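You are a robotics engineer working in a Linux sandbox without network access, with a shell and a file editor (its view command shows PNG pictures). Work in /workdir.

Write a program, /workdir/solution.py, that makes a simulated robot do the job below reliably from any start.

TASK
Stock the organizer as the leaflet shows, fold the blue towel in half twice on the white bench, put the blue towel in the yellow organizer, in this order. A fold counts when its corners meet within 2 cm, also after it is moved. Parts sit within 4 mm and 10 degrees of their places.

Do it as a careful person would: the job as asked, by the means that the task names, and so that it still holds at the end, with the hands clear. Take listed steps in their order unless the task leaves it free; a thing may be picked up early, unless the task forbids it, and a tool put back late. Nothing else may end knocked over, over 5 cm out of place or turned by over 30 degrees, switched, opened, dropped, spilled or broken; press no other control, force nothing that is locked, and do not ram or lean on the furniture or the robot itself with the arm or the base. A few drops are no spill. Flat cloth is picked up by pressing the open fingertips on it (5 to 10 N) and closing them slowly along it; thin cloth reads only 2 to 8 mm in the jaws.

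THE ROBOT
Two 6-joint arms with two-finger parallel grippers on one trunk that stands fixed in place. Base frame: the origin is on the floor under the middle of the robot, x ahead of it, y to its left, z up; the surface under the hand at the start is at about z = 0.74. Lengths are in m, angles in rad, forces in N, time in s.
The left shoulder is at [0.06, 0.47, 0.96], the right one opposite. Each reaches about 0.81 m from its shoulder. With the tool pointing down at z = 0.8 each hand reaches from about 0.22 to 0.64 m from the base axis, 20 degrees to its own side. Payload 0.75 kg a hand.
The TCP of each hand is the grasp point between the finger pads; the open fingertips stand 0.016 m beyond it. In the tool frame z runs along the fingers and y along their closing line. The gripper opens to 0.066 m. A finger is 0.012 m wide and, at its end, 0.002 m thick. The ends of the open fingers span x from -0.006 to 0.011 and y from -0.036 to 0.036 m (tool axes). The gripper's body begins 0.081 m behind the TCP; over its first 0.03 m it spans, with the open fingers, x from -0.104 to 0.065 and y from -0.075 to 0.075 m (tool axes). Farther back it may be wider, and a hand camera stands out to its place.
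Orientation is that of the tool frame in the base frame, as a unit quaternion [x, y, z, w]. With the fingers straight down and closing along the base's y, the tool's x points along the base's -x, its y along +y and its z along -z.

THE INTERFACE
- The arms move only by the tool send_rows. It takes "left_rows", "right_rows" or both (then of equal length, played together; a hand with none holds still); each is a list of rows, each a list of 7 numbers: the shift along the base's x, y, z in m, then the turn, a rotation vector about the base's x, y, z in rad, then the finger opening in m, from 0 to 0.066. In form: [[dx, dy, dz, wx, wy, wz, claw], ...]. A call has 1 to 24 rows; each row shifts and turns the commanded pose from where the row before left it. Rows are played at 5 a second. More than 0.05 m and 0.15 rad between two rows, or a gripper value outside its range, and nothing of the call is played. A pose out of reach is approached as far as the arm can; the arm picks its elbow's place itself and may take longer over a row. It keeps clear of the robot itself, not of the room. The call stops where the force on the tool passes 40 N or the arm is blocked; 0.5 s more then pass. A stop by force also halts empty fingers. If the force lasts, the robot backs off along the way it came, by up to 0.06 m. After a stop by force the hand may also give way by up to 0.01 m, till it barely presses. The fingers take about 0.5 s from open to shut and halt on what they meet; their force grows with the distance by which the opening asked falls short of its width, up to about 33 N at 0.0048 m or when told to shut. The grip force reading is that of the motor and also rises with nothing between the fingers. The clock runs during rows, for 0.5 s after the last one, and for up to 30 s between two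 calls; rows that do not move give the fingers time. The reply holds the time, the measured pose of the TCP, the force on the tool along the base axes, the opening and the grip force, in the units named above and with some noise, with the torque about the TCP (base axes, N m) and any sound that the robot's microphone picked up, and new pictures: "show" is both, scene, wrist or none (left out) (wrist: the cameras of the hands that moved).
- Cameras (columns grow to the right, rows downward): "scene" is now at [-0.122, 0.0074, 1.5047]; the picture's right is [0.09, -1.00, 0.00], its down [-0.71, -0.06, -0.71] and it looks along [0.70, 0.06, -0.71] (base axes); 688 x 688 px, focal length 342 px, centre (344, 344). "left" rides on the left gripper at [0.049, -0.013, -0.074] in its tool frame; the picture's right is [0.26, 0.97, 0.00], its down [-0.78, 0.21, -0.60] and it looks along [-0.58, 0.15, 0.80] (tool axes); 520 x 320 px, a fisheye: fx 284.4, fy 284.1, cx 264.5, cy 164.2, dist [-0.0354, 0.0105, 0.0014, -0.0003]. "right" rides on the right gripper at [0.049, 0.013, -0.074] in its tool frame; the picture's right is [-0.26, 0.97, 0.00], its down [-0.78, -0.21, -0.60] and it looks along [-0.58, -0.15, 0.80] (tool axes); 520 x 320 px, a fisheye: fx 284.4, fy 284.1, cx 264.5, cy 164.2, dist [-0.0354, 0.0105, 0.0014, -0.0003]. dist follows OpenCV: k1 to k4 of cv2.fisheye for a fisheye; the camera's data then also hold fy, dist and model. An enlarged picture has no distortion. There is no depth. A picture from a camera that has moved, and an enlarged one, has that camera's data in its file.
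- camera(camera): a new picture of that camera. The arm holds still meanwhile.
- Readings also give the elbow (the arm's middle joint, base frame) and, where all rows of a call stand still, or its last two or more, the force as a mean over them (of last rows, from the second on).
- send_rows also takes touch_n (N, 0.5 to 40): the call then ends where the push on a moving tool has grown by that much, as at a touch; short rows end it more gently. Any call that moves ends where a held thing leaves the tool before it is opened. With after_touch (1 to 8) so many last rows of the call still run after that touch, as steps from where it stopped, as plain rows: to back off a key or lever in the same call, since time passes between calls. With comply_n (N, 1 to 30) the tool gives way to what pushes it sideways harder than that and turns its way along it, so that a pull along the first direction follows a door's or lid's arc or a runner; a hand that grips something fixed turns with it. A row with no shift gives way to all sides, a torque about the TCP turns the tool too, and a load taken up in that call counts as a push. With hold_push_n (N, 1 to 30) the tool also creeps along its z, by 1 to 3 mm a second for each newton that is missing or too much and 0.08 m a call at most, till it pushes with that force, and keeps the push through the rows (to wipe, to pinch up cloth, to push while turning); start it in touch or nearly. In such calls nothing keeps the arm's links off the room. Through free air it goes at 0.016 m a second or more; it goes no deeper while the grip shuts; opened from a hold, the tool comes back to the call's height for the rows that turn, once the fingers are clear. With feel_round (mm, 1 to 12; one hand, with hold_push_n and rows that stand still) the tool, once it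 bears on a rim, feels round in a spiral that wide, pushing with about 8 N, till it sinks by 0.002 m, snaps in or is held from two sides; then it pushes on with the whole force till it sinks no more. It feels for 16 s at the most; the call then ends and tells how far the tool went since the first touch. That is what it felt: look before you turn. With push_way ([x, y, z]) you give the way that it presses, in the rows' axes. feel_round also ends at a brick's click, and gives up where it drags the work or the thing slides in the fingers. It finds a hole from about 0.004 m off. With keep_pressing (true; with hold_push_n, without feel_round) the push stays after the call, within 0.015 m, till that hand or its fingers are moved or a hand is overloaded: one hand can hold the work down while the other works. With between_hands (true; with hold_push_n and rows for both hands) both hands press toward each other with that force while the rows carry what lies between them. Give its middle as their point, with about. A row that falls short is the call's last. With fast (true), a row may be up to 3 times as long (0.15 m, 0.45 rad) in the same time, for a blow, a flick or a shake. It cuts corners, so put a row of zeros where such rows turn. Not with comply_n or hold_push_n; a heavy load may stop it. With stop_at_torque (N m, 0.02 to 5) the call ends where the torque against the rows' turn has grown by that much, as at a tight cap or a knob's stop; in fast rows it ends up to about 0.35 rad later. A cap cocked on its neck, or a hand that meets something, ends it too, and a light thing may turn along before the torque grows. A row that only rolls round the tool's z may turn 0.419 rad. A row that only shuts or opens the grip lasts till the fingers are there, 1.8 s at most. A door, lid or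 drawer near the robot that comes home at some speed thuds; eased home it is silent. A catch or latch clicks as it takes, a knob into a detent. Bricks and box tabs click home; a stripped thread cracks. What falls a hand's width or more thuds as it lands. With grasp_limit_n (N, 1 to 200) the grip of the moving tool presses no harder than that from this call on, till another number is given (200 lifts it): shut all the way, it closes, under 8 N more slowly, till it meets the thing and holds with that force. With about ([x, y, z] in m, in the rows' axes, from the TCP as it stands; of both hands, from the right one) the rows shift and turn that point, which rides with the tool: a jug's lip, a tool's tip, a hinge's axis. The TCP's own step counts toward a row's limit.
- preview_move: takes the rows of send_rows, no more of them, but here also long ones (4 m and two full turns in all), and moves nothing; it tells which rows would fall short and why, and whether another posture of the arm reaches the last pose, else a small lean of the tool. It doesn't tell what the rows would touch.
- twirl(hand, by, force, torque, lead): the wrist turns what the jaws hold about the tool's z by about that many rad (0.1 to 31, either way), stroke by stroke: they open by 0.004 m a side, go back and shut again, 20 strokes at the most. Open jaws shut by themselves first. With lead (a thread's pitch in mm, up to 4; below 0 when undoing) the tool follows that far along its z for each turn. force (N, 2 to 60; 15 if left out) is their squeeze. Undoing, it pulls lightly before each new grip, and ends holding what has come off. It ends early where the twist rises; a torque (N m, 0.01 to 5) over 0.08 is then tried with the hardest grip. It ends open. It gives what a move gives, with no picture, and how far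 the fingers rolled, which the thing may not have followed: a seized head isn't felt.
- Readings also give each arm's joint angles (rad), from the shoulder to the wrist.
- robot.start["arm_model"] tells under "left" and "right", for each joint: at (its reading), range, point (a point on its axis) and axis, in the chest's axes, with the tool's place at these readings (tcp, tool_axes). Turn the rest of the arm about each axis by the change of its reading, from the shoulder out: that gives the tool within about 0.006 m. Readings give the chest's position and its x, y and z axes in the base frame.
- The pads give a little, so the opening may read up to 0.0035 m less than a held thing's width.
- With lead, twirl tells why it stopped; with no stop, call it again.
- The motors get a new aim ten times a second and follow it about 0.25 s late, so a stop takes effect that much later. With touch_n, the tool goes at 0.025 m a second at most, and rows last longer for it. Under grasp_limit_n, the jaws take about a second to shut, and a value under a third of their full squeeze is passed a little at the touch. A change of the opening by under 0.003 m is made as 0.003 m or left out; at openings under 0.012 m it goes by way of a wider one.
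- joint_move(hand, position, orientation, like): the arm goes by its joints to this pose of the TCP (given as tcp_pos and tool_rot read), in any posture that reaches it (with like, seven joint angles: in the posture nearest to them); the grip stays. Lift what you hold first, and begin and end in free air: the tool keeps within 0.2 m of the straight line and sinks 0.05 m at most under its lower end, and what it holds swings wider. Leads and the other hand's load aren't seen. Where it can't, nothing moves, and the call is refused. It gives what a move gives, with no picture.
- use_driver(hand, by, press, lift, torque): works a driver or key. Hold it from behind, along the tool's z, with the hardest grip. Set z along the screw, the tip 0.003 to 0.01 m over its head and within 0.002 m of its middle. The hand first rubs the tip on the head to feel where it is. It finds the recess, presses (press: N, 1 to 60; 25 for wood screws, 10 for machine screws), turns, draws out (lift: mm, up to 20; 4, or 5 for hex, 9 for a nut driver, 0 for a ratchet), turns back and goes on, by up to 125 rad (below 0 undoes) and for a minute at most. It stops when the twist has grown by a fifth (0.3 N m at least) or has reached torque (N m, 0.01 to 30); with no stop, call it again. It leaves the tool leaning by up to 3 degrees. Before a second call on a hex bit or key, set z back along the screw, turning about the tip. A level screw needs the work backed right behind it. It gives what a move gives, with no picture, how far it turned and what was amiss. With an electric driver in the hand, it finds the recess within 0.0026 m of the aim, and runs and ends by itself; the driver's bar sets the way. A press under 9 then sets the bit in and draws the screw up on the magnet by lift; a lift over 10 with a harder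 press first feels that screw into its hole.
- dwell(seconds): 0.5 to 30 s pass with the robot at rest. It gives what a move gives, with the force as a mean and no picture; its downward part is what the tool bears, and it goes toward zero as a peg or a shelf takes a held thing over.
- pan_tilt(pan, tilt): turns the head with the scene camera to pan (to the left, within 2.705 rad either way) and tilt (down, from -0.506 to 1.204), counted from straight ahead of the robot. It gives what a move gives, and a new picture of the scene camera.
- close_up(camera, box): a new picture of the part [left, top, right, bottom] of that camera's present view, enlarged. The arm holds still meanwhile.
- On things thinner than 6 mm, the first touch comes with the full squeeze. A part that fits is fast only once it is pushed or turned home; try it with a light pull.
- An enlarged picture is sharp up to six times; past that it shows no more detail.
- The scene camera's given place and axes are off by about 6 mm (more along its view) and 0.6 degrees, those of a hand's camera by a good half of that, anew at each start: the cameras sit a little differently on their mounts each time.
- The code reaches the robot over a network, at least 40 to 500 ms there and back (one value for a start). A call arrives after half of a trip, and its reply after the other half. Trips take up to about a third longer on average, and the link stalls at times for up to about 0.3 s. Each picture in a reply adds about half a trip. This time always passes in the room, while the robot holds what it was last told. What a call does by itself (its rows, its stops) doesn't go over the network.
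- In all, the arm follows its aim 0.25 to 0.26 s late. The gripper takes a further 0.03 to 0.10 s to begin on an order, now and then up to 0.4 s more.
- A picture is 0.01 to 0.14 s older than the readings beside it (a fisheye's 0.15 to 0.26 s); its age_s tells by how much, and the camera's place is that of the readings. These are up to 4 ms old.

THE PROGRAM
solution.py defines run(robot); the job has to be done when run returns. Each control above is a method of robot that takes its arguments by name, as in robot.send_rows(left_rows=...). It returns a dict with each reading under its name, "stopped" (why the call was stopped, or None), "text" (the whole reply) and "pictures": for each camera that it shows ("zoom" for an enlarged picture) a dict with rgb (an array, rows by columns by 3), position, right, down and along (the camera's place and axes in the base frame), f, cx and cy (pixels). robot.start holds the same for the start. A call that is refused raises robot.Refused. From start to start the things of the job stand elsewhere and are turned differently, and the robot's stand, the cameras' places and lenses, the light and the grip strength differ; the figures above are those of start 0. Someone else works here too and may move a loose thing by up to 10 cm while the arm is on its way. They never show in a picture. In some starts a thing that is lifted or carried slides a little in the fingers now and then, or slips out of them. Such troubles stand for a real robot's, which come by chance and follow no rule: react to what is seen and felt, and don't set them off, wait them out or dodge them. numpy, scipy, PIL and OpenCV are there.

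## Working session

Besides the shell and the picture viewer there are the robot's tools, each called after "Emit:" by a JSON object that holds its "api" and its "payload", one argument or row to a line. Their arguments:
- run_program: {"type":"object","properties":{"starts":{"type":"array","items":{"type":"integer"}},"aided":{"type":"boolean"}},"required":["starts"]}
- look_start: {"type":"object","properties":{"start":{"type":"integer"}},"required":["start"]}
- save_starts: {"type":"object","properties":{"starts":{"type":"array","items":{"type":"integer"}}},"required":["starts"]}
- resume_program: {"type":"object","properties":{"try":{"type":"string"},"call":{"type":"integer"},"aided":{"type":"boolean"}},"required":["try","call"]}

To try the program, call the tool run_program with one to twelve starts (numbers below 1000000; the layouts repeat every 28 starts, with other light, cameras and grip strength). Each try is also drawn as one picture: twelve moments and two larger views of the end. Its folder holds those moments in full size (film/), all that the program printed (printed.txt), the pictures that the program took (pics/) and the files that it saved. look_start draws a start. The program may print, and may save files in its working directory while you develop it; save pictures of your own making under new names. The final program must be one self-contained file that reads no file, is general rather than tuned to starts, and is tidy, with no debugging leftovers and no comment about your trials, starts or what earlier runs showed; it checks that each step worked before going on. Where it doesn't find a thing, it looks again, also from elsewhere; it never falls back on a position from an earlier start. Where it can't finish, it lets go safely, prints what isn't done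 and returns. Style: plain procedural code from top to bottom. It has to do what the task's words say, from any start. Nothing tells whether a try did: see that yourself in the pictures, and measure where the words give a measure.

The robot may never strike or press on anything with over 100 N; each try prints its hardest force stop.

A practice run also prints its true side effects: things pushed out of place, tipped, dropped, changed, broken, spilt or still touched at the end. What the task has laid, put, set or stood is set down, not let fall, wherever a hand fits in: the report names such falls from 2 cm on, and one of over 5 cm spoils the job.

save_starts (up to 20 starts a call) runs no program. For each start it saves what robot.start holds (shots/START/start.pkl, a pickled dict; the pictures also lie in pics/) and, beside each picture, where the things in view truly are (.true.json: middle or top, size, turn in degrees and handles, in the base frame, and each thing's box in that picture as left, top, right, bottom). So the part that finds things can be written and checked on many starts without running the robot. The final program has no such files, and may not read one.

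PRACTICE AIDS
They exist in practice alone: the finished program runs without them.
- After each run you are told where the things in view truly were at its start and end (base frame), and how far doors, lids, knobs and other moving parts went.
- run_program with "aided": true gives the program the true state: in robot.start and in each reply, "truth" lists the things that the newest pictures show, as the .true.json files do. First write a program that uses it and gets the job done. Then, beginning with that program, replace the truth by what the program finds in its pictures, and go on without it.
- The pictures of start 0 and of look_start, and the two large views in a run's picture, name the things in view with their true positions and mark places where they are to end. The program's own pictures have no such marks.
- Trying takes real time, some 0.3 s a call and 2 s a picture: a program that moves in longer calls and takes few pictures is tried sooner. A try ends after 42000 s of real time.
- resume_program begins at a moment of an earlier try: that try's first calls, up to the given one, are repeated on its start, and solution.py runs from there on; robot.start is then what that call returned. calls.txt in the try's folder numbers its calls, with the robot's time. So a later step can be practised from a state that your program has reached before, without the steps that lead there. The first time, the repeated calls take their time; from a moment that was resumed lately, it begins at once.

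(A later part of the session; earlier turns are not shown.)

View /workdir/view/sheet0.png

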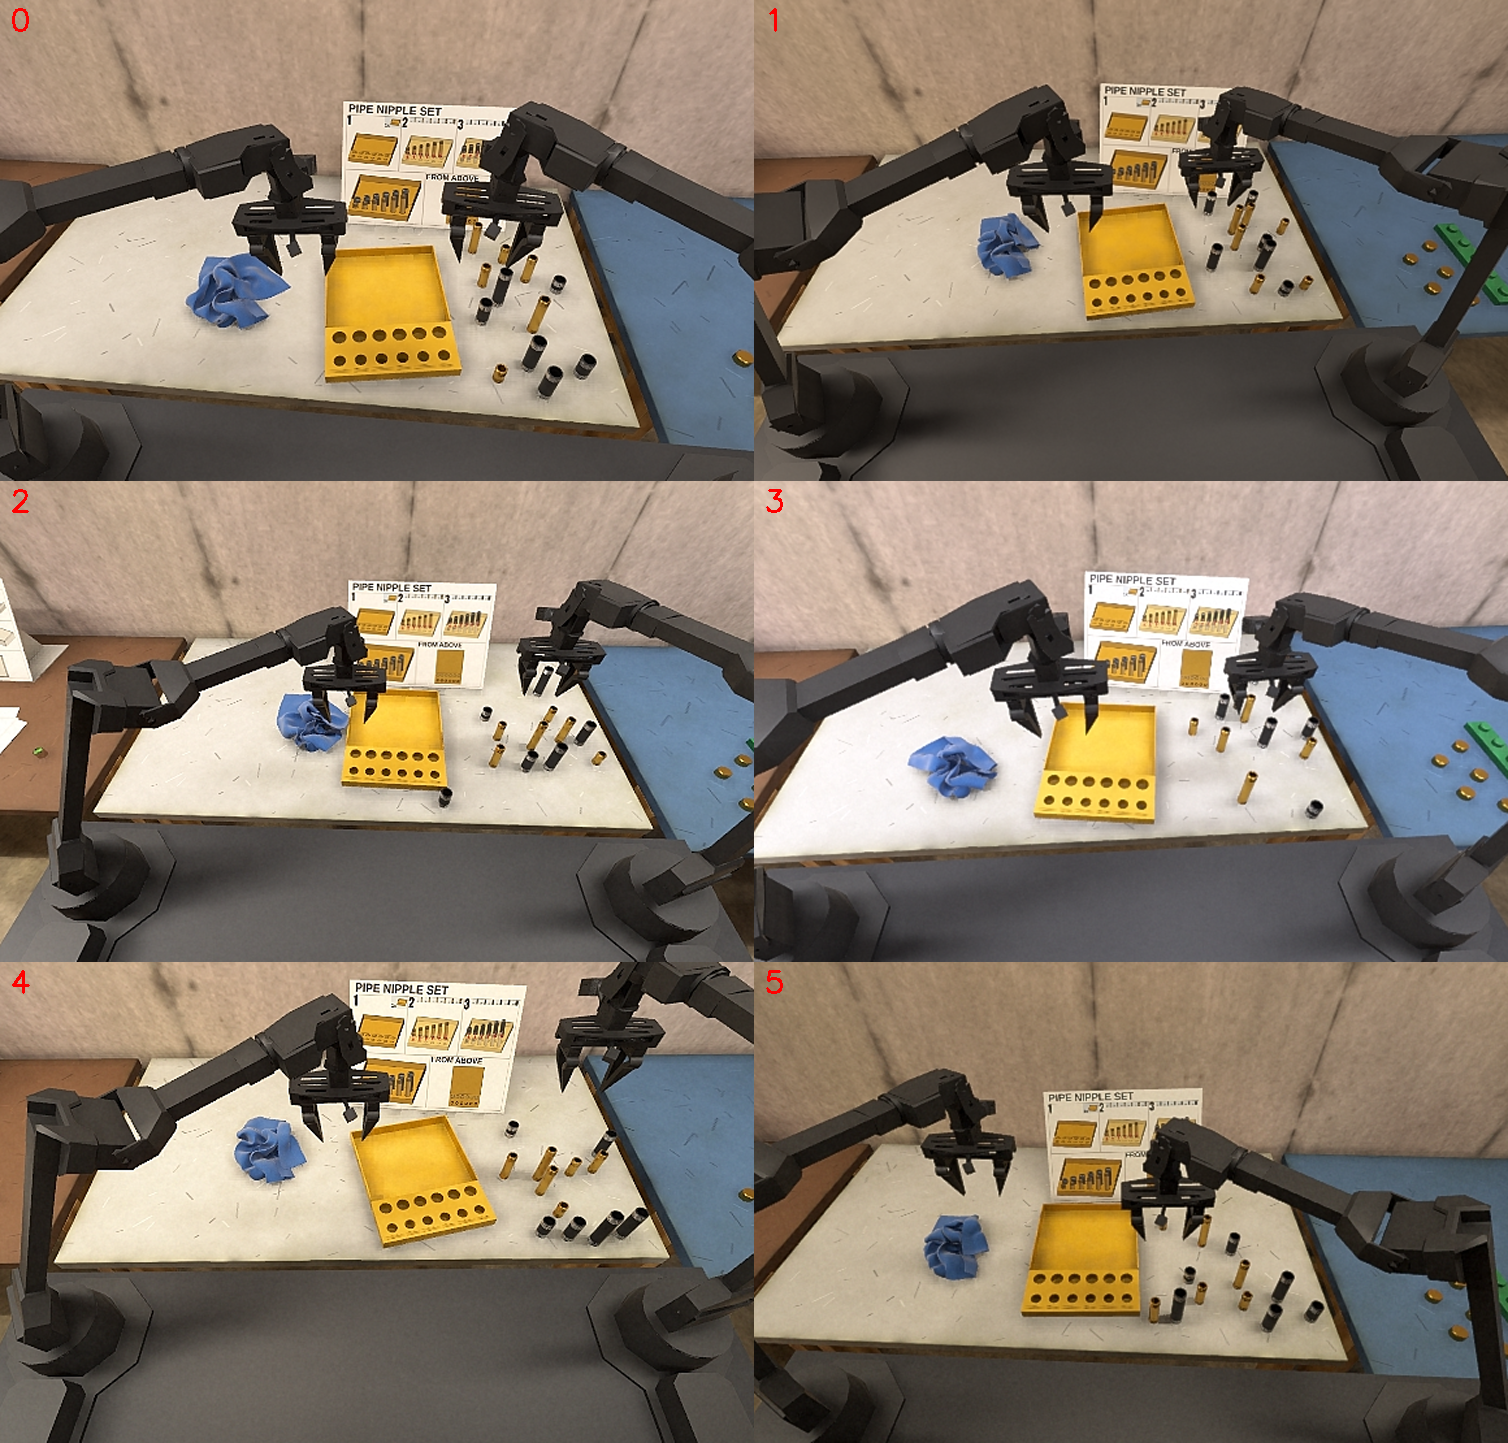

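View /workdir/view/sheet6.png

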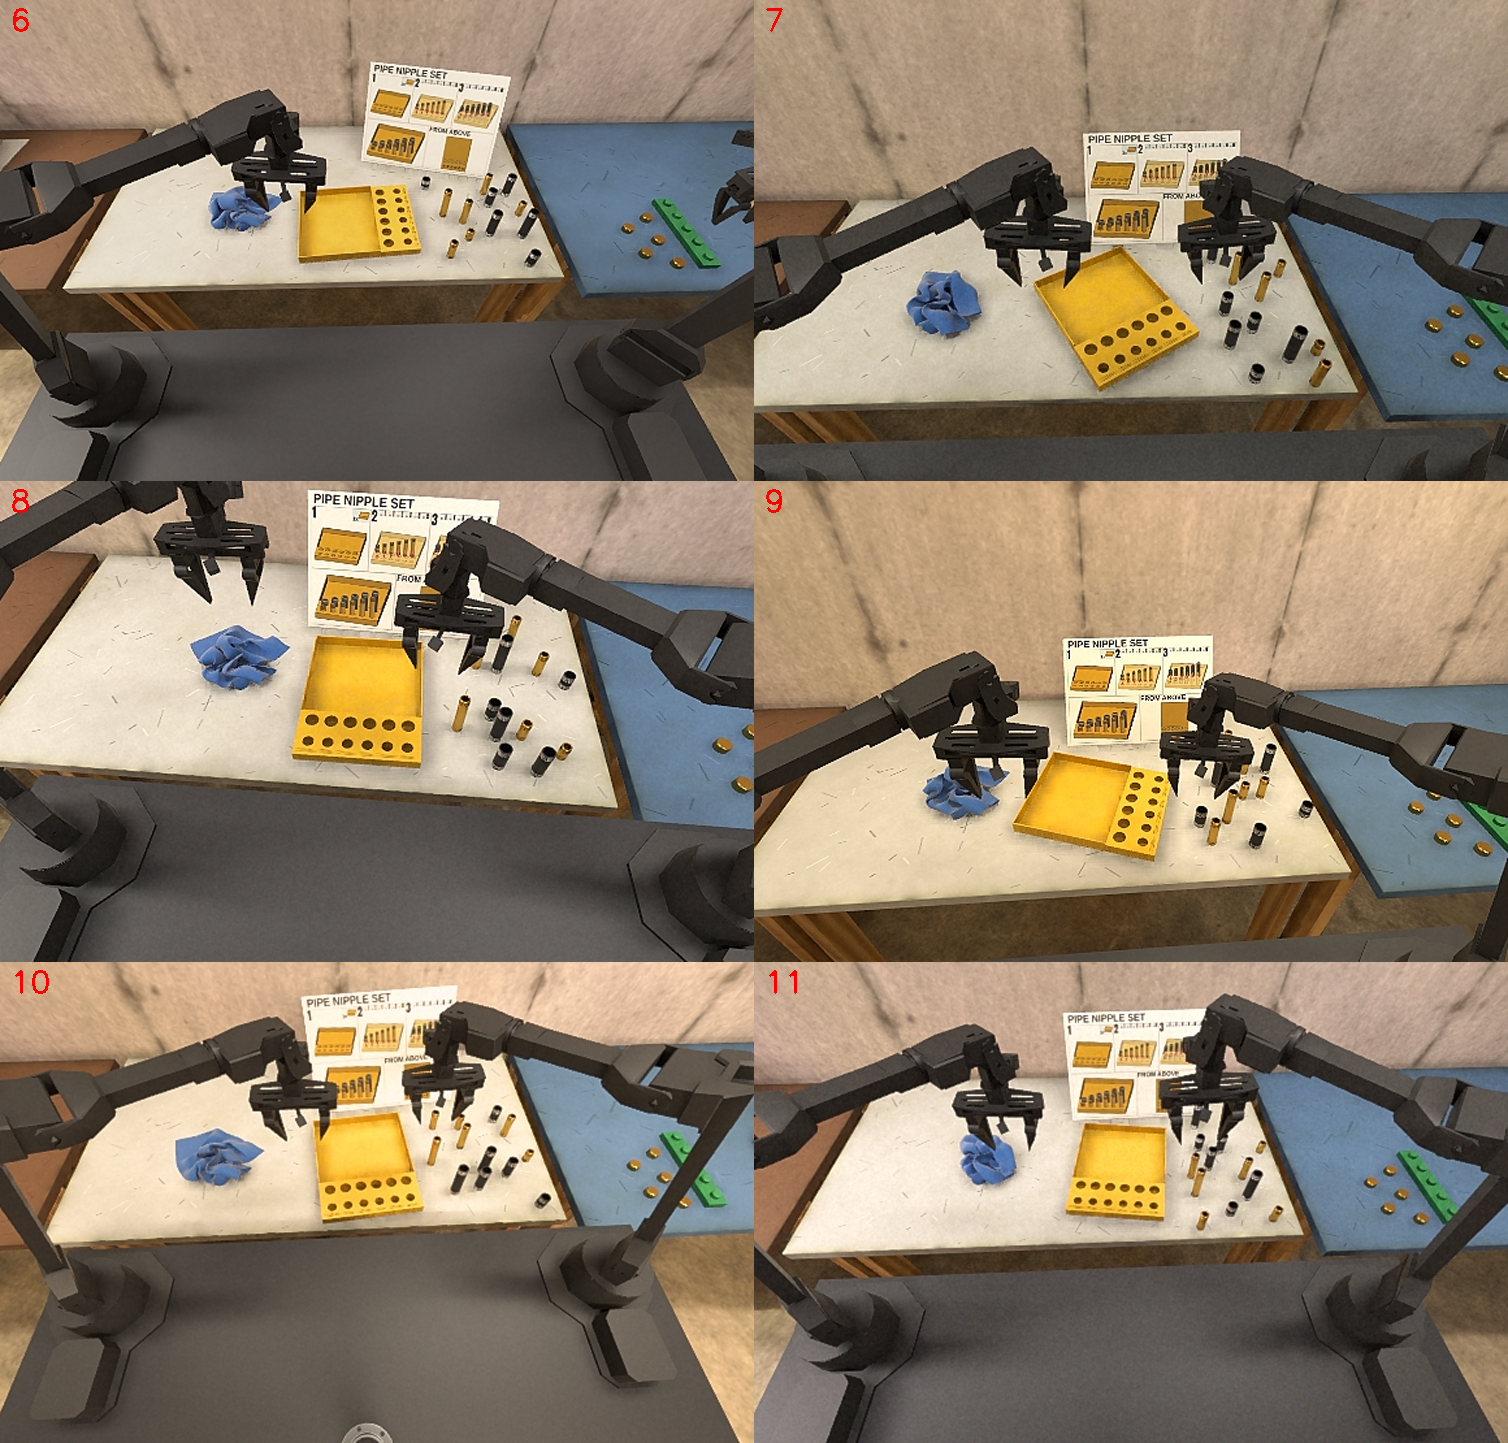

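```bash
cd /workdir; cat > solution.py <<'E'
import numpy as np, pickle
def run(robot):
    s=robot.start
    def rows(p,q,n): 
        d=(np.array(q)-np.array(p))/n
        return [[*d,0,0,0,0.066] for _ in range(n)]
    r=robot.send_rows(left_rows=rows(s['left_tcp_pos'],[0.25,0.65,1.05],16),right_rows=rows(s['right_tcp_pos'],[0.25,-0.65,1.05],16),show='both')
    print(r['text'])
    for box in ([310,215,470,335],[300,330,430,460],[190,320,300,430],[400,310,540,470]):
        r=robot.close_up(camera='scene',box=box)
        print(r['text'], {k:(v if k!='rgb' else v.shape) for k,v in r['pictures']['zoom'].items()})
    r=robot.close_up(camera='right',box=[0,0,520,320])
    print(r['text'], {k:(v if k!='rgb' else v.shape) for k,v in r['pictures']['zoom'].items()})
    r=robot.close_up(camera='right',box=[180,80,340,240])
    print(r['text'], {k:(v if k!='rgb' else v.shape) for k,v in r['pictures']['zoom'].items()})
    print(r.keys())
    print(robot.preview_move(right_rows=[[0.2,0.9,-0.25,0,0,0,0.066]]))
    print(dir(robot))
E
```

```text
(no output)
```

Emit:
{"api": "run_program", "payload": {
  "starts": [0],
  "aided": true
}}

```text
start 0: the program ran to its end; ended at 7 s after 8 calls; force stops 0; side effects: none; picture: runs/004_start0/film.png
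truly, at the start (base frame, m): yellow organizer middle [0.462, 0.026, 0.755], turned -81.0 degrees; brass pipe nipple middle [0.318, -0.196, 0.759], turned -177.0 degrees; brass pipe nipple middle [0.632, -0.241, 0.765], turned 127.0 degrees; brass pipe nipple middle [0.553, -0.187, 0.772], turned 106.0 degrees; brass pipe nipple middle [0.576, -0.286, 0.778], turned -31.0 degrees; brass pipe nipple middle [0.661, -0.173, 0.784], turned -54.0 degrees; brass pipe nipple middle [0.438, -0.279, 0.791], turned -87.0 degrees; black pipe nipple middle [0.552, -0.35, 0.759], turned -84.0 degrees; black pipe nipple middle [0.343, -0.355, 0.765], turned -179.0 degrees; black pipe nipple middle [0.451, -0.177, 0.772], turned -65.0 degrees; black pipe nipple middle [0.296, -0.277, 0.778], turned 66.0 degrees; black pipe nipple middle [0.35, -0.257, 0.784], turned 119.0 degrees; black pipe nipple middle [0.504, -0.215, 0.791], turned 176.0 degrees; blue towel middle [0.475, 0.37, 0.755], its own corners [[0.439, 0.372, 0.741], [0.402, 0.289, 0.764], [0.508, 0.244, 0.741], [0.585, 0.468, 0.741]], 36% lying open; white bench top [0.595, 0.215, 0.74], turned -90.0 degrees; yellow organizer top [0.516, 0.034, 0.744], turned -81.0 degrees
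truly, at the end (base frame, m): yellow organizer middle [0.462, 0.026, 0.755], turned -81.0 degrees; brass pipe nipple middle [0.318, -0.196, 0.759], turned -177.0 degrees; brass pipe nipple middle [0.632, -0.241, 0.765], turned 127.0 degrees; brass pipe nipple middle [0.553, -0.187, 0.772], turned 106.0 degrees; brass pipe nipple middle [0.576, -0.286, 0.778], turned -31.0 degrees; brass pipe nipple middle [0.661, -0.173, 0.784], turned -54.0 degrees; brass pipe nipple middle [0.438, -0.279, 0.791], turned -87.0 degrees; black pipe nipple middle [0.552, -0.35, 0.759], turned -84.0 degrees; black pipe nipple middle [0.343, -0.355, 0.765], turned -179.0 degrees; black pipe nipple middle [0.451, -0.177, 0.772], turned -65.0 degrees; black pipe nipple middle [0.296, -0.277, 0.778], turned 66.0 degrees; black pipe nipple middle [0.35, -0.257, 0.784], turned 119.0 degrees; black pipe nipple middle [0.504, -0.215, 0.791], turned 176.0 degrees; blue towel middle [0.475, 0.37, 0.755], its own corners [[0.439, 0.372, 0.741], [0.402, 0.289, 0.764], [0.508, 0.244, 0.741], [0.585, 0.468, 0.741]], 36% lying open; white bench top [0.595, 0.215, 0.74], turned -90.0 degrees; yellow organizer top [0.516, 0.034, 0.744], turned -81.0 degrees
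791]}, {'name': 'brass pipe nipple', 'centre': [0.553, -0.187, 0.772], 'size': [0.021, 0.021, 0.064], 'yaw': 106.0, 'tilt': 0, 'foot_top_z': [0.74, 0.803]}, {'name': 'brass pipe nipple', 'centre': [0.576, -0.286, 0.778], 'size': [0.021, 0.021, 0.076], 'yaw': -31.0, 'tilt': 0, 'foot_top_z': [0.74, 0.816]}, {'name': 'brass pipe nipple', 'centre': [0.661, -0.173, 0.784], 'size': [0.021, 0.021, 0.089], 'yaw': -54.0, 'tilt': 0, 'foot_top_z': [0.74, 0.829]}, {'name': 'brass pipe nipple', 'centre': [0.438, -0.279, 0.791], 'size': [0.021, 0.021, 0.102], 'yaw': -87.0, 'tilt': 0, 'foot_top_z': [0.74, 0.842]}, {'name': 'black pipe nipple', 'centre': [0.552, -0.35, 0.759], 'size': [0.026, 0.026, 0.038], 'yaw': -84.0, 'tilt': 0, 'foot_top_z': [0.74, 0.778]}, {'name': 'black pipe nipple', 'centre': [0.343, -0.355, 0.765], 'size': [0.026, 0.026, 0.051], 'yaw': -179.0, 'tilt': 0, 'foot_top_z': [0.74, 0.791]}, {'name': 'black pipe nipple', 'centre': [0.451, -0.177, 0.772], 'size': [0.026, 0.026, 0.064], 'yaw': -65.0, 'tilt': 0, 'foot_top_z': [0.74, 0.803]}, {'name': 'black pipe nipple', 'centre': [0.296, -0.277, 0.778], 'size': [0.026, 0.026, 0.076], 'yaw': 66.0, 'tilt': 0, 'foot_top_z': [0.74, 0.816]}, {'name': 'black pipe nipple', 'centre': [0.35, -0.257, 0.784], 'size': [0.026, 0.026, 0.089], 'yaw': 119.0, 'tilt': 0, 'foot_top_z': [0.74, 0.829]}, {'name': 'black pipe nipple', 'centre': [0.504, -0.215, 0.791], 'size': [0.026, 0.026, 0.102], 'yaw': 176.0, 'tilt': 0, 'foot_top_z': [0.74, 0.842]}, {'name': 'blue towel', 'centre': [0.475, 0.37, 0.755], 'corners': [[0.405, 0.427, 0.752], [0.422, 0.272, 0.741], [0.533, 0.271, 0.741], [0.585, 0.468, 0.741]], 'top_z': 0.798, 'own_corners': [[0.439, 0.372, 0.741], [0.402, 0.289, 0.764], [0.508, 0.244, 0.741], [0.585, 0.468, 0.741]], 'lies_open':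 0.36}, {'name': 'white bench', 'top': [0.595, 0.215, 0.74], 'size': [1.28, 0.68], 'yaw': -90.0}, {'name': 'yellow organizer', 'top': [0.516, 0.034, 0.744], 'size': [0.246, 0.212], 'yaw': -81.0}], 'pictures': {}}
['Refused', '__class__', '__copy__', '__deepcopy__', '__delattr__', '__dict__', '__dir__', '__doc__', '__eq__', '__firstlineno__', '__format__', '__ge__', '__getattr__', '__getattribute__', '__getstate__', '__gt__', '__hash__', '__init__', '__init_subclass__', '__le__', '__lt__', '__module__', '__ne__', '__new__', '__reduce__', '__reduce_ex__', '__repr__', '__setattr__', '__sizeof__', '__static_attributes__', '__str__', '__subclasshook__', '__weakref__', '_answer', '_n', 'start']
```

```bash
cd /workdir; ls -R runs/004_start0; cat runs/004_start0/calls.txt | cut -c1-200; grep -v "^truth" runs/004_start0/printed.txt | cut -c1-600 | head -70
```

```text
runs/004_start0:
calls.txt
film
film.png
pics
printed.txt
solution.py

runs/004_start0/film:
00_0s.png
01_0s.png
02_0s.png
03_4s.png
04_4s.png
05_4s.png
06_4s.png
07_4s.png
08_4s.png
09_7s.png
10_7s.png
11_7s.png

runs/004_start0/pics:
000_left.json
000_left.png
000_right.json
000_right.png
000_scene.json
000_scene.png
001_left.json
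001_left.png
001_right.json
001_right.png
001_scene.json
001_scene.png
002_zoom.json
002_zoom.png
003_zoom.json
003_zoom.png
004_zoom.json
004_zoom.png
005_zoom.json
005_zoom.png
006_zoom.json
006_zoom.png
007_zoom.json
007_zoom.png
1 3.9 s send_rows
2 4.6 s close_up
3 5.0 s close_up
4 5.4 s close_up
5 5.9 s close_up
6 6.3 s close_up
7 6.7 s close_up
8 7.1 s preview_move
time: 3.9
left_tcp_pos: [0.2497, 0.6465, 1.0543]
left_tool_rot: [0.002, 1.0, -0.01, -0.003]
left_wrist_force: [-6.1, -6.1, -5.1]
left_moment: [-0.24, 0.1, -0.01]
left_grip_width: 0.066
left_gripper_force: 0.2
left_joint angles: [-0.759, -0.318, 0.0, 1.92, 0.01, 1.559, -0.763]
left_elbow: [0.033, 0.445, 1.2641]
right_tcp_pos: [0.2432, -0.6431, 1.052]
right_tool_rot: [-0.002, 1.0, 0.011, -0.001]
right_wrist_force: [-5.5, 6.8, -4.8]
right_moment: [0.34, 0.2, -0.01]
right_grip_width: 0.066
right_gripper_force: 0.1
right_joint angles: [-0.768, -0.342, 0.0, 1.948, 0.014, 1.552, -0.773]
right_elbow: [0.028, -0.4391, 1.263]
left joints allow a turn about the tool's z of: [2.269, -3.84]
right joints allow a turn about the tool's z of: [3.84, -2.269]
chest position: [0.0001, 0.0001, 0.96]
chest axes: [[1.0, 0.0, 0.0], [0.0, 1.0, 0.0], [0.0, 0.0, 1.0]]
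head pan, tilt: [0.087, 0.787]
4.30 times; it has an f, cx and cy of its own {'position': array([-0.1219,  0.0075,  1.5047]), 'right': array([ 0.0874, -0.9962,  0.    ]), 'down': array([-0.7059, -0.0619, -0.7056]), 'along': array([ 0.7029,  0.0616, -0.7086]), 'f': 1472.6, 'cx': 146.2, 'cy': 640.7, 'age_s': 0.031, 'rgb': (688, 688, 3)}
5.29 times; it has an f, cx and cy of its own {'position': array([-0.1219,  0.0075,  1.5047]), 'right': array([ 0.0874, -0.9962,  0.    ]), 'down': array([-0.7059, -0.0619, -0.7056]), 'along': array([ 0.7029,  0.0616, -0.7086]), 'f': 1812.5, 'cx': 232.9, 'cy': 74.1, 'age_s': 0.05, 'rgb': (688, 688, 3)}
6.25 times; it has an f, cx and cy of its own {'position': array([-0.1219,  0.0075,  1.5047]), 'right': array([ 0.0874, -0.9962,  0.    ]), 'down': array([-0.7059, -0.0619, -0.7056]), 'along': array([ 0.7029,  0.0616, -0.7086]), 'f': 2142.0, 'cx': 963.2, 'cy': 150.1, 'age_s': 0.045, 'rgb': (688, 688, 3)}
4.30 times; it has an f, cx and cy of its own {'position': array([-0.1219,  0.0075,  1.5047]), 'right': array([ 0.0874, -0.9962,  0.    ]), 'down': array([-0.7059, -0.0619, -0.7056]), 'along': array([ 0.7029,  0.0616, -0.7086]), 'f': 1472.6, 'cx': -197.8, 'cy': 146.2, 'age_s': 0.04, 'rgb': (688, 688, 3)}
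0.48 times; it has an f, cx and cy of its own {'position': array([ 0.1941, -0.6328,  1.1266]), 'right': array([0.255 , 0.9668, 0.0211]), 'down': array([ 0.7762, -0.2176,  0.5919]), 'along': array([ 0.5767, -0.1346, -0.8058]), 'f': 137.5, 'cx': 294.7, 'cy': 294.7, 'age_s': 0.251, 'rgb': (520, 520, 3)}
3.05 times; it has an f, cx and cy of its own {'position': array([ 0.1942, -0.6329,  1.1267]), 'right': array([0.255 , 0.9668, 0.0209]), 'down': array([ 0.776 , -0.2175,  0.5921]), 'along': array([ 0.5769, -0.1348, -0.8056]), 'f': 866.0, 'cx': 275.3, 'cy': 274.3, 'age_s': 0.25, 'rgb': (520, 520, 3)}
dict_keys(['stopped', 'text', '3.05 times; it has an f, cx and cy of its own', 'truth', 'pictures'])
{'stopped': None, 'text': 'right hand would fall short: row 1 (row 1: the arm is stretched; short by 0.244 m and 0.0 rad; no clear posture reaches the last pose from here)', 'right hand would fall short': 'row 1 (row 1: the arm is stretched; short by 0.244 m and 0.0 rad; no clear posture reaches the last pose from here)', 'truth': [{'name': 'yellow organizer', 'centre': [0.462, 0.026, 0.755], 'size': [0.256, 0.33, 0.03], 'yaw': -81.0, 'tilt': 0, 'foot_top_z': [0.74, 0.77]}, {'name': 'brass pipe nipple', 'centre': [0.318, -0.196, 0.759], 'size': [0.021, 0.021, 0.038], 'yaw': -177.0, 'tilt': 0, 
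['Refused', '__class__', '__copy__', '__deepcopy__', '__delattr__', '__dict__', '__dir__', '__doc__', '__eq__', '__firstlineno__', '__format__', '__ge__', '__getattr__', '__getattribute__', '__getstate__', '__gt__', '__hash__', '__init__', '__init_subclass__', '__le__', '__lt__', '__module__', '__ne__', '__new__', '__reduce__', '__reduce_ex__', '__repr__', '__setattr__', '__sizeof__', '__static_attributes__', '__str__', '__subclasshook__', '__weakref__', '_answer', '_n', 'start']
```

View /workdir/runs/004_start0/pics/002_zoom.png

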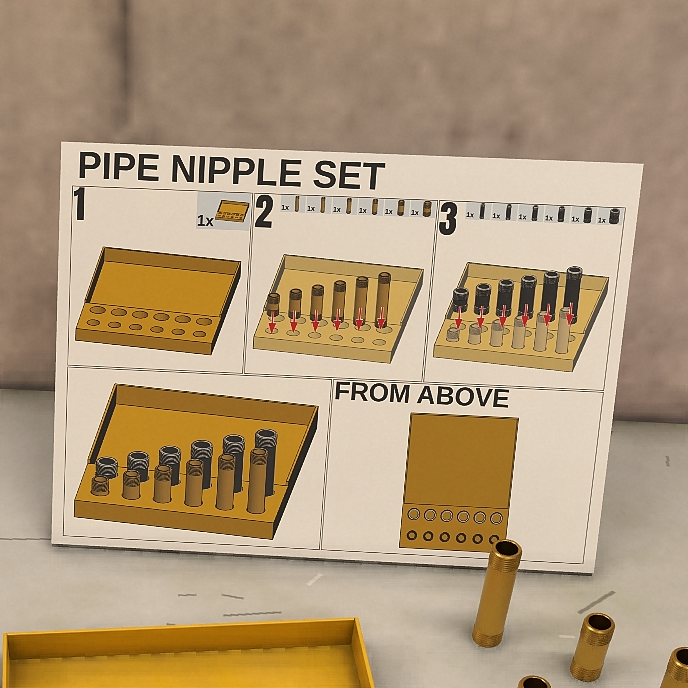

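```bash
cd /workdir; python3 -c "
import cv2,numpy as np
ims=[cv2.imread(f'runs/004_start0/pics/00{i}_zoom.png') for i in (3,4,5)]+[cv2.imread('runs/004_start0/pics/001_scene.png')]
cv2.imwrite('view/a.png',np.vstack([np.hstack(ims[:2]),np.hstack(ims[2:])]))"
```

```text
(no output)
```

View /workdir/view/a.png

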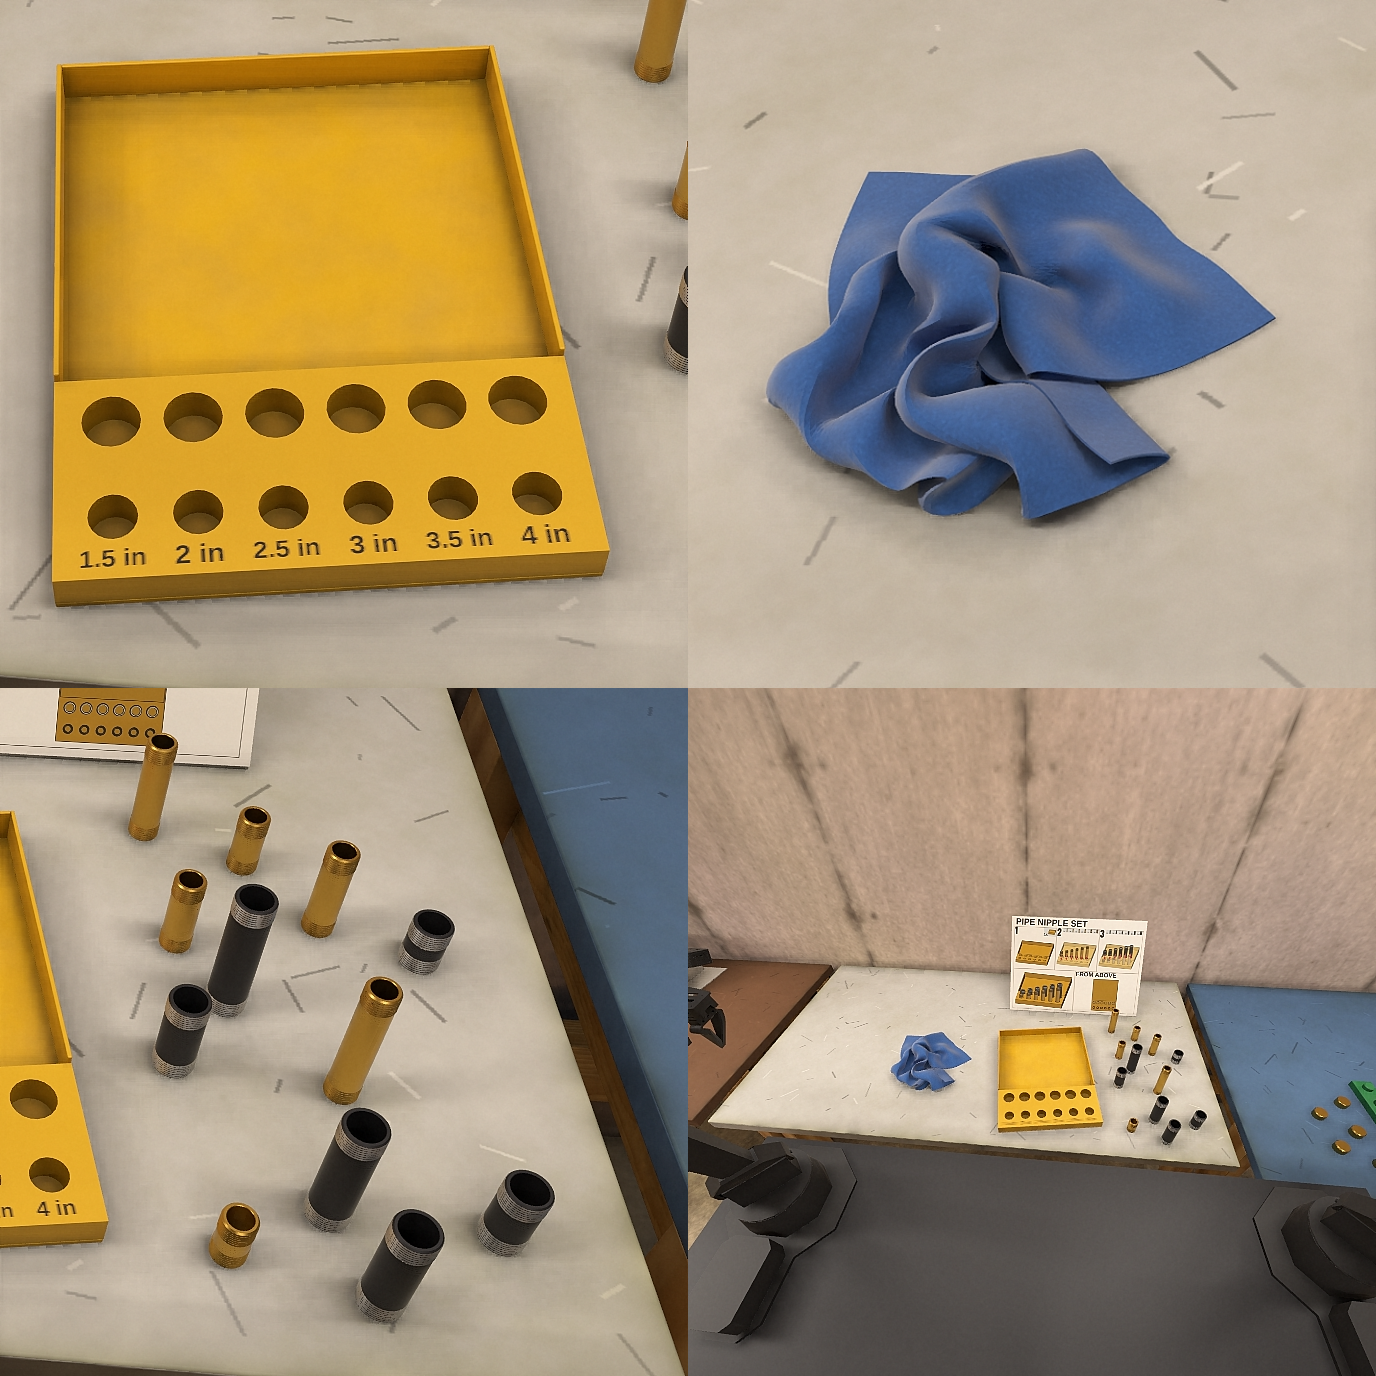

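```bash
cd /workdir; which gcc g++ cc clang; python3 -c "
import numpy,scipy,cv2,PIL;print(numpy.__version__,scipy.__version__,cv2.__version__,PIL.__version__)"
cat > solution.py <<'E'
import numpy as np, pickle, time, os
from scipy.spatial.transform import Rotation as Rot
LOG=[]
def run(robot):
    t0=time.time()
    print(os.getcwd())
    s=robot.start
    def rec(tag,r):
        LOG.append((tag,r))
        print(tag,round(time.time()-t0,1),r.get('time'),r.get('right_tcp_pos'),r.get('right_tool_rot'),r.get('right_wrist_force'),r.get('right_grip_width'),r['stopped'])
        return r
    def rows(p,q,n,g=0.066): 
        d=(np.array(q)-np.array(p))/n
        return [[*d,0,0,0,g] for _ in range(n)]
    r=rec('go',robot.send_rows(left_rows=rows(s['left_tcp_pos'],[0.25,0.65,1.05],16),right_rows=rows(s['right_tcp_pos'],[0.36,0.0,0.86],16),show='both'))
    for k in range(2): r=rec('zero',robot.send_rows(right_rows=[[0,0,0,0,0,0,0.066]]))
    for ax in range(3):
      for sg in (1,1,1,1,-1,-1,-1,-1):
        d=[0,0,0]; d[ax]=0.003*sg
        r=rec(str(d),robot.send_rows(right_rows=[[*d,0,0,0,0.066]]))
    for g in (0.066,0.045,0.025,0.0):
        r=rec('g',robot.send_rows(right_rows=[[0,0,0,0,0,0,g]]*2,show='wrist'))
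        r=rec('z',robot.close_up(camera='right',box=[130,10,400,280]))
    r=rec('g',robot.send_rows(right_rows=[[0,0,0,0,0,0,0.045]]*2))
    r=rec('z',robot.close_up(camera='scene',box=[300,290,450,440]))
    r=rec('g',robot.send_rows(right_rows=[[0,0,0,0,0,np.pi/2/12,0.045]]*12,show='wrist'))
    r=rec('z',robot.close_up(camera='scene',box=[300,290,450,440]))
    pickle.dump(LOG,open('log.pkl','wb'))
E
```

```text
2.3.5 1.16.1 4.12.0 12.3.0
which: no gcc in (/usr/local/sbin:/usr/local/bin:/usr/sbin:/usr/bin:/sbin:/bin)
which: no g++ in (/usr/local/sbin:/usr/local/bin:/usr/sbin:/usr/bin:/sbin:/bin)
which: no cc in (/usr/local/sbin:/usr/local/bin:/usr/sbin:/usr/bin:/sbin:/bin)
which: no clang in (/usr/local/sbin:/usr/local/bin:/usr/sbin:/usr/bin:/sbin:/bin)
```

Emit:
{"api": "run_program", "payload": {
  "starts": [0]
}}

```text
start 0: the program ran to its end; ended at 43 s after 39 calls; force stops 0; side effects: none; picture: runs/005_start0/film.png
truly, at the start (base frame, m): yellow organizer middle [0.462, 0.026, 0.755], turned -81.0 degrees; brass pipe nipple middle [0.318, -0.196, 0.759], turned -177.0 degrees; brass pipe nipple middle [0.632, -0.241, 0.765], turned 127.0 degrees; brass pipe nipple middle [0.553, -0.187, 0.772], turned 106.0 degrees; brass pipe nipple middle [0.576, -0.286, 0.778], turned -31.0 degrees; brass pipe nipple middle [0.661, -0.173, 0.784], turned -54.0 degrees; brass pipe nipple middle [0.438, -0.279, 0.791], turned -87.0 degrees; black pipe nipple middle [0.552, -0.35, 0.759], turned -84.0 degrees; black pipe nipple middle [0.343, -0.355, 0.765], turned -179.0 degrees; black pipe nipple middle [0.451, -0.177, 0.772], turned -65.0 degrees; black pipe nipple middle [0.296, -0.277, 0.778], turned 66.0 degrees; black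 pipe nipple middle [0.35, -0.257, 0.784], turned 119.0 degrees; black pipe nipple middle [0.504, -0.215, 0.791], turned 176.0 degrees; blue towel middle [0.475, 0.37, 0.755], its own corners [[0.439, 0.372, 0.741], [0.402, 0.289, 0.764], [0.508, 0.244, 0.741], [0.585, 0.468, 0.741]], 36% lying open; white bench top [0.595, 0.215, 0.74], turned -90.0 degrees; yellow organizer top [0.516, 0.034, 0.744], turned -81.0 degrees
truly, at the end (base frame, m): yellow organizer middle [0.462, 0.026, 0.755], turned -81.0 degrees; brass pipe nipple middle [0.318, -0.196, 0.759], turned -177.0 degrees; brass pipe nipple middle [0.632, -0.241, 0.765], turned 127.0 degrees; brass pipe nipple middle [0.553, -0.187, 0.772], turned 106.0 degrees; brass pipe nipple middle [0.661, -0.173, 0.784], turned -54.0 degrees; brass pipe nipple middle [0.438, -0.279, 0.791], turned -87.0 degrees; black pipe nipple middle [0.343, -0.355, 0.765], turned -179.0 degrees; black pipe nipple middle [0.451, -0.177, 0.772], turned -65.0 degrees; black pipe nipple middle [0.296, -0.277, 0.778], turned 66.0 degrees; black pipe nipple middle [0.35, -0.257, 0.784], turned 119.0 degrees; black pipe nipple middle [0.504, -0.215, 0.791], turned 176.0 degrees; blue towel middle [0.475, 0.37, 0.755], its own corners [[0.439, 0.372, 0.741], [0.402, 0.289, 0.764], [0.508, 0.244, 0.741], [0.585, 0.468, 0.741]], 36% lying open; white bench top [0.595, 0.215, 0.74], turned -90.0 degrees; yellow organizer top [0.516, 0.034, 0.744], turned -81.0 degrees
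002, 1.0, -0.01, -0.004] [-6.7, -12.5, -2.9] 0.066 None
[0, 0.003, 0] 41.0 16.3 [0.358, 0.0005, 0.8566] [-0.002, 1.0, -0.005, -0.003] [-10.3, -17.0, -2.2] 0.066 None
[0, 0.003, 0] 43.1 17.3 [0.3576, 0.0036, 0.8605] [-0.002, 1.0, -0.002, 0.0] [-13.0, -20.8, -1.5] 0.066 None
[0, 0.003, 0] 44.9 18.3 [0.3582, 0.0074, 0.8611] [-0.002, 1.0, -0.001, 0.0] [-12.1, -21.3, -0.7] 0.066 None
[0, -0.003, 0] 47.1 19.3 [0.3572, 0.0064, 0.8579] [-0.002, 1.0, -0.004, -0.002] [5.4, 9.6, 3.8] 0.066 None
[0, -0.003, 0] 49.3 20.3 [0.3574, 0.0027, 0.8531] [-0.001, 1.0, -0.009, -0.004] [8.5, 14.6, 1.6] 0.066 None
[0, -0.003, 0] 51.7 21.2 [0.3568, -0.0012, 0.8476] [-0.001, 1.0, -0.013, -0.007] [11.0, 18.0, 0.3] 0.066 None
[0, -0.003, 0] 54.0 22.2 [0.3559, -0.0061, 0.841] [-0.001, 1.0, -0.017, -0.011] [14.1, 23.2, -3.3] 0.066 None
[0, 0, 0.003] 56.6 23.2 [0.3562, -0.0055, 0.8431] [-0.001, 1.0, -0.016, -0.009] [13.6, 20.1, -2.3] 0.066 None
[0, 0, 0.003] 59.2 24.2 [0.3554, -0.0071, 0.8449] [-0.001, 1.0, -0.019, -0.01] [-1.0, 1.4, -7.4] 0.066 None
[0, 0, 0.003] 62.2 25.2 [0.3555, -0.0068, 0.8472] [-0.001, 1.0, -0.019, -0.011] [-0.2, -1.6, -7.0] 0.066 None
[0, 0, 0.003] 65.1 26.1 [0.3558, -0.0066, 0.8494] [-0.001, 1.0, -0.019, -0.011] [1.1, 3.0, -7.4] 0.066 None
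[0, 0, -0.003] 67.2 27.1 [0.3557, -0.0065, 0.8497] [-0.001, 1.0, -0.019, -0.01] [5.1, 8.5, -3.9] 0.066 None
[0, 0, -0.003] 69.5 28.1 [0.3564, -0.0056, 0.8502] [-0.001, 1.0, -0.017, -0.01] [6.7, 12.2, -1.5] 0.066 None
[0, 0, -0.003] 71.7 29.1 [0.3569, -0.0048, 0.8504] [-0.001, 1.0, -0.015, -0.008] [3.5, 5.3, -1.1] 0.066 None
[0, 0, -0.003] 73.6 30.1 [0.3576, -0.0037, 0.8505] [-0.001, 1.0, -0.011, -0.006] [10.3, 16.8, 0.6] 0.066 None
g 77.3 31.2 [0.3576, -0.0037, 0.8504] [-0.001, 1.0, -0.011, -0.006] [9.5, 14.8, 0.3] 0.066 None
z 79.8 None None None None None None
g 85.9 33.4 [0.3574, -0.0041, 0.8507] [-0.001, 1.0, -0.012, -0.006] [3.8, 7.2, -0.1] 0.045 None
z 87.9 None None None None None None
g 91.8 35.3 [0.3574, -0.0043, 0.8488] [-0.001, 1.0, -0.011, -0.006] [10.9, 17.4, 0.1] 0.025 None
z 94.2 None None None None None None
g 99.7 37.3 [0.3573, -0.0043, 0.8508] [-0.001, 1.0, -0.012, -0.006] [5.3, 9.6, 0.0] 0.0 None
z 102.0 None None None None None None
g 105.0 39.2 [0.3572, -0.0045, 0.8511] [-0.001, 1.0, -0.013, -0.007] [-7.4, -11.0, -4.1] 0.0447 None
z 107.4 None None None None None None
g 116.4 42.8 [0.3564, -0.0037, 0.8547] [-0.707, 0.707, 0.003, -0.017] [-10.5, -15.2, -3.1] 0.0447 None
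z 118.6 None None None None None None
```

```bash
cd /workdir; ls runs/*/
```

```text
runs/002_start1/:
pics

runs/004_start0/:
calls.txt
film
film.png
pics
printed.txt
solution.py

runs/005_start0/:
calls.txt
film
film.png
log.pkl
pics
printed.txt
solution.py
```

```bash
cd /workdir; head -16 runs/005_start0/printed.txt; ls runs/005_start0/pics | grep png | tr '\n' ' '; python3 -c "
import cv2,numpy as np,pickle
L=pickle.load(open('runs/005_start0/log.pkl','rb'))
Z=[r['pictures']['zoom']['rgb'][:,:,::-1] for t,r in L if t=='z']
W=[r['pictures']['right']['rgb'][:,:,::-1] for t,r in L if t=='g' and 'right' in r['pictures']]
cv2.imwrite('view/a.png',np.vstack([np.hstack([W[0],W[2],W[3]]),np.hstack([Z[0],Z[2],Z[3]]),np.hstack([cv2.resize(z,(780,780)) for z in Z[4:6]])]))
for t,r in L[:27]: print(t,r['right_joint angles'],r['right_tcp_pos'])
"
```

```text
/workdir/runs/005_start0
go 12.8 3.9 [0.3552, -0.0044, 0.8608] [-0.002, 1.0, -0.005, -0.003] [-9.9, -17.5, 0.4] 0.066 None
zero 15.4 5.3 [0.3554, -0.0037, 0.8607] [-0.002, 1.0, -0.004, -0.002] [-9.8, -16.8, 0.0] 0.066 None
zero 18.3 6.3 [0.3555, -0.0035, 0.8607] [-0.002, 1.0, -0.004, -0.002] [-9.2, -14.4, 1.4] 0.066 None
[0.003, 0, 0] 20.7 7.3 [0.3583, -0.0022, 0.8616] [-0.001, 1.0, -0.002, 0.0] [-13.2, -18.8, -0.7] 0.066 None
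[0.003, 0, 0] 22.8 8.2 [0.3611, -0.0023, 0.8618] [-0.001, 1.0, -0.002, 0.0] [-13.9, -20.6, -1.3] 0.066 None
[0.003, 0, 0] 25.0 9.4 [0.3647, -0.0025, 0.8608] [-0.001, 1.0, -0.002, 0.0] [-13.2, -19.6, -1.9] 0.066 None
[0.003, 0, 0] 27.4 10.4 [0.3669, -0.0029, 0.8612] [-0.002, 1.0, -0.002, 0.0] [-13.5, -20.2, -1.0] 0.066 None
[-0.003, 0, 0] 29.6 11.4 [0.367, -0.0026, 0.8603] [-0.002, 1.0, -0.002, 0.0] [0.1, -0.9, 1.1] 0.066 None
[-0.003, 0, 0] 31.7 12.4 [0.3642, -0.0027, 0.8586] [-0.003, 1.0, -0.004, -0.002] [7.2, 9.6, 2.4] 0.066 None
[-0.003, 0, 0] 33.6 13.4 [0.3606, -0.0047, 0.8521] [-0.002, 1.0, -0.009, -0.004] [8.2, 11.2, 1.6] 0.066 None
[-0.003, 0, 0] 35.7 14.3 [0.3575, -0.0041, 0.8501] [-0.002, 1.0, -0.011, -0.006] [10.6, 15.2, 1.6] 0.066 None
[0, 0.003, 0] 38.2 15.3 [0.3569, -0.0025, 0.8511] [-0.002, 1.0, -0.01, -0.004] [-6.7, -12.5, -2.9] 0.066 None
[0, 0.003, 0] 41.0 16.3 [0.358, 0.0005, 0.8566] [-0.002, 1.0, -0.005, -0.003] [-10.3, -17.0, -2.2] 0.066 None
[0, 0.003, 0] 43.1 17.3 [0.3576, 0.0036, 0.8605] [-0.002, 1.0, -0.002, 0.0] [-13.0, -20.8, -1.5] 0.066 None
[0, 0.003, 0] 44.9 18.3 [0.3582, 0.0074, 0.8611] [-0.002, 1.0, -0.001, 0.0] [-12.1, -21.3, -0.7] 0.066 None
000_left.png 000_right.png 000_scene.png 001_left.png 001_right.png 001_scene.png 032_right.png 033_zoom.png 034_right.png 036_zoom.png 037_right.png 038_zoom.png 039_right.png 040_zoom.png 043_zoom.png 044_right.png 045_zoom.png go [1.005, 0.819, 0.0, 0.956, 0.0, 1.379, 1.002] [0.3552, -0.0044, 0.8608]
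zero [1.007, 0.82, 0.0, 0.953, 0.0, 1.379, 1.002] [0.3554, -0.0037, 0.8607]
zero [1.007, 0.82, 0.0, 0.953, -0.002, 1.377, 1.002] [0.3555, -0.0035, 0.8607]
[0.003, 0, 0] [1.004, 0.826, 0.0, 0.941, -0.002, 1.379, 1.002] [0.3583, -0.0022, 0.8616]
[0.003, 0, 0] [0.998, 0.834, 0.0, 0.925, -0.002, 1.386, 0.997] [0.3611, -0.0023, 0.8618]
[0.003, 0, 0] [0.993, 0.843, 0.0, 0.909, -0.002, 1.393, 0.99] [0.3647, -0.0025, 0.8608]
[0.003, 0, 0] [0.99, 0.846, 0.0, 0.902, -0.002, 1.396, 0.988] [0.3669, -0.0029, 0.8612]
[-0.003, 0, 0] [0.99, 0.85, 0.0, 0.899, -0.002, 1.396, 0.986] [0.367, -0.0026, 0.8603]
[-0.003, 0, 0] [0.995, 0.85, 0.0, 0.906, -0.002, 1.396, 0.99] [0.3642, -0.0027, 0.8586]
[-0.003, 0, 0] [0.998, 0.85, 0.0, 0.929, -0.002, 1.384, 0.993] [0.3606, -0.0047, 0.8521]
[-0.003, 0, 0] [1.004, 0.848, 0.0, 0.935, -0.002, 1.381, 0.998] [0.3575, -0.0041, 0.8501]
[0, 0.003, 0] [1.005, 0.848, 0.0, 0.932, -0.002, 1.382, 1.002] [0.3569, -0.0025, 0.8511]
[0, 0.003, 0] [1.007, 0.85, 0.0, 0.913, -0.002, 1.391, 1.004] [0.358, 0.0005, 0.8566]
[0, 0.003, 0] [1.011, 0.852, 0.0, 0.895, -0.002, 1.398, 1.007] [0.3576, 0.0036, 0.8605]
[0, 0.003, 0] [1.014, 0.866, 0.0, 0.866, -0.002, 1.412, 1.009] [0.3582, 0.0074, 0.8611]
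[0, -0.003, 0] [1.014, 0.867, 0.0, 0.873, -0.002, 1.41, 1.009] [0.3572, 0.0064, 0.8579]
[0, -0.003, 0] [1.011, 0.867, 0.0, 0.89, -0.002, 1.403, 1.007] [0.3574, 0.0027, 0.8531]
[0, -0.003, 0] [1.007, 0.866, 0.0, 0.911, -0.002, 1.395, 1.005] [0.3568, -0.0012, 0.8476]
[0, -0.003, 0] [1.004, 0.864, 0.0, 0.941, -0.002, 1.379, 1.002] [0.3559, -0.0061, 0.841]
[0, 0, 0.003] [1.004, 0.859, 0.0, 0.942, -0.002, 1.379, 1.002] [0.3562, -0.0055, 0.8431]
[0, 0, 0.003] [1.004, 0.855, 0.0, 0.942, -0.002, 1.388, 1.002] [0.3554, -0.0071, 0.8449]
[0, 0, 0.003] [1.004, 0.855, 0.0, 0.934, -0.002, 1.396, 1.0] [0.3555, -0.0068, 0.8472]
[0, 0, 0.003] [1.004, 0.855, 0.0, 0.929, -0.002, 1.403, 1.0] [0.3558, -0.0066, 0.8494]
[0, 0, -0.003] [1.004, 0.853, 0.0, 0.927, -0.002, 1.403, 1.0] [0.3557, -0.0065, 0.8497]
[0, 0, -0.003] [1.004, 0.853, 0.0, 0.929, -0.002, 1.4, 1.0] [0.3564, -0.0056, 0.8502]
[0, 0, -0.003] [1.004, 0.853, 0.0, 0.927, -0.002, 1.396, 1.0] [0.3569, -0.0048, 0.8504]
[0, 0, -0.003] [1.004, 0.852, 0.0, 0.929, -0.002, 1.388, 1.002] [0.3576, -0.0037, 0.8505]
```

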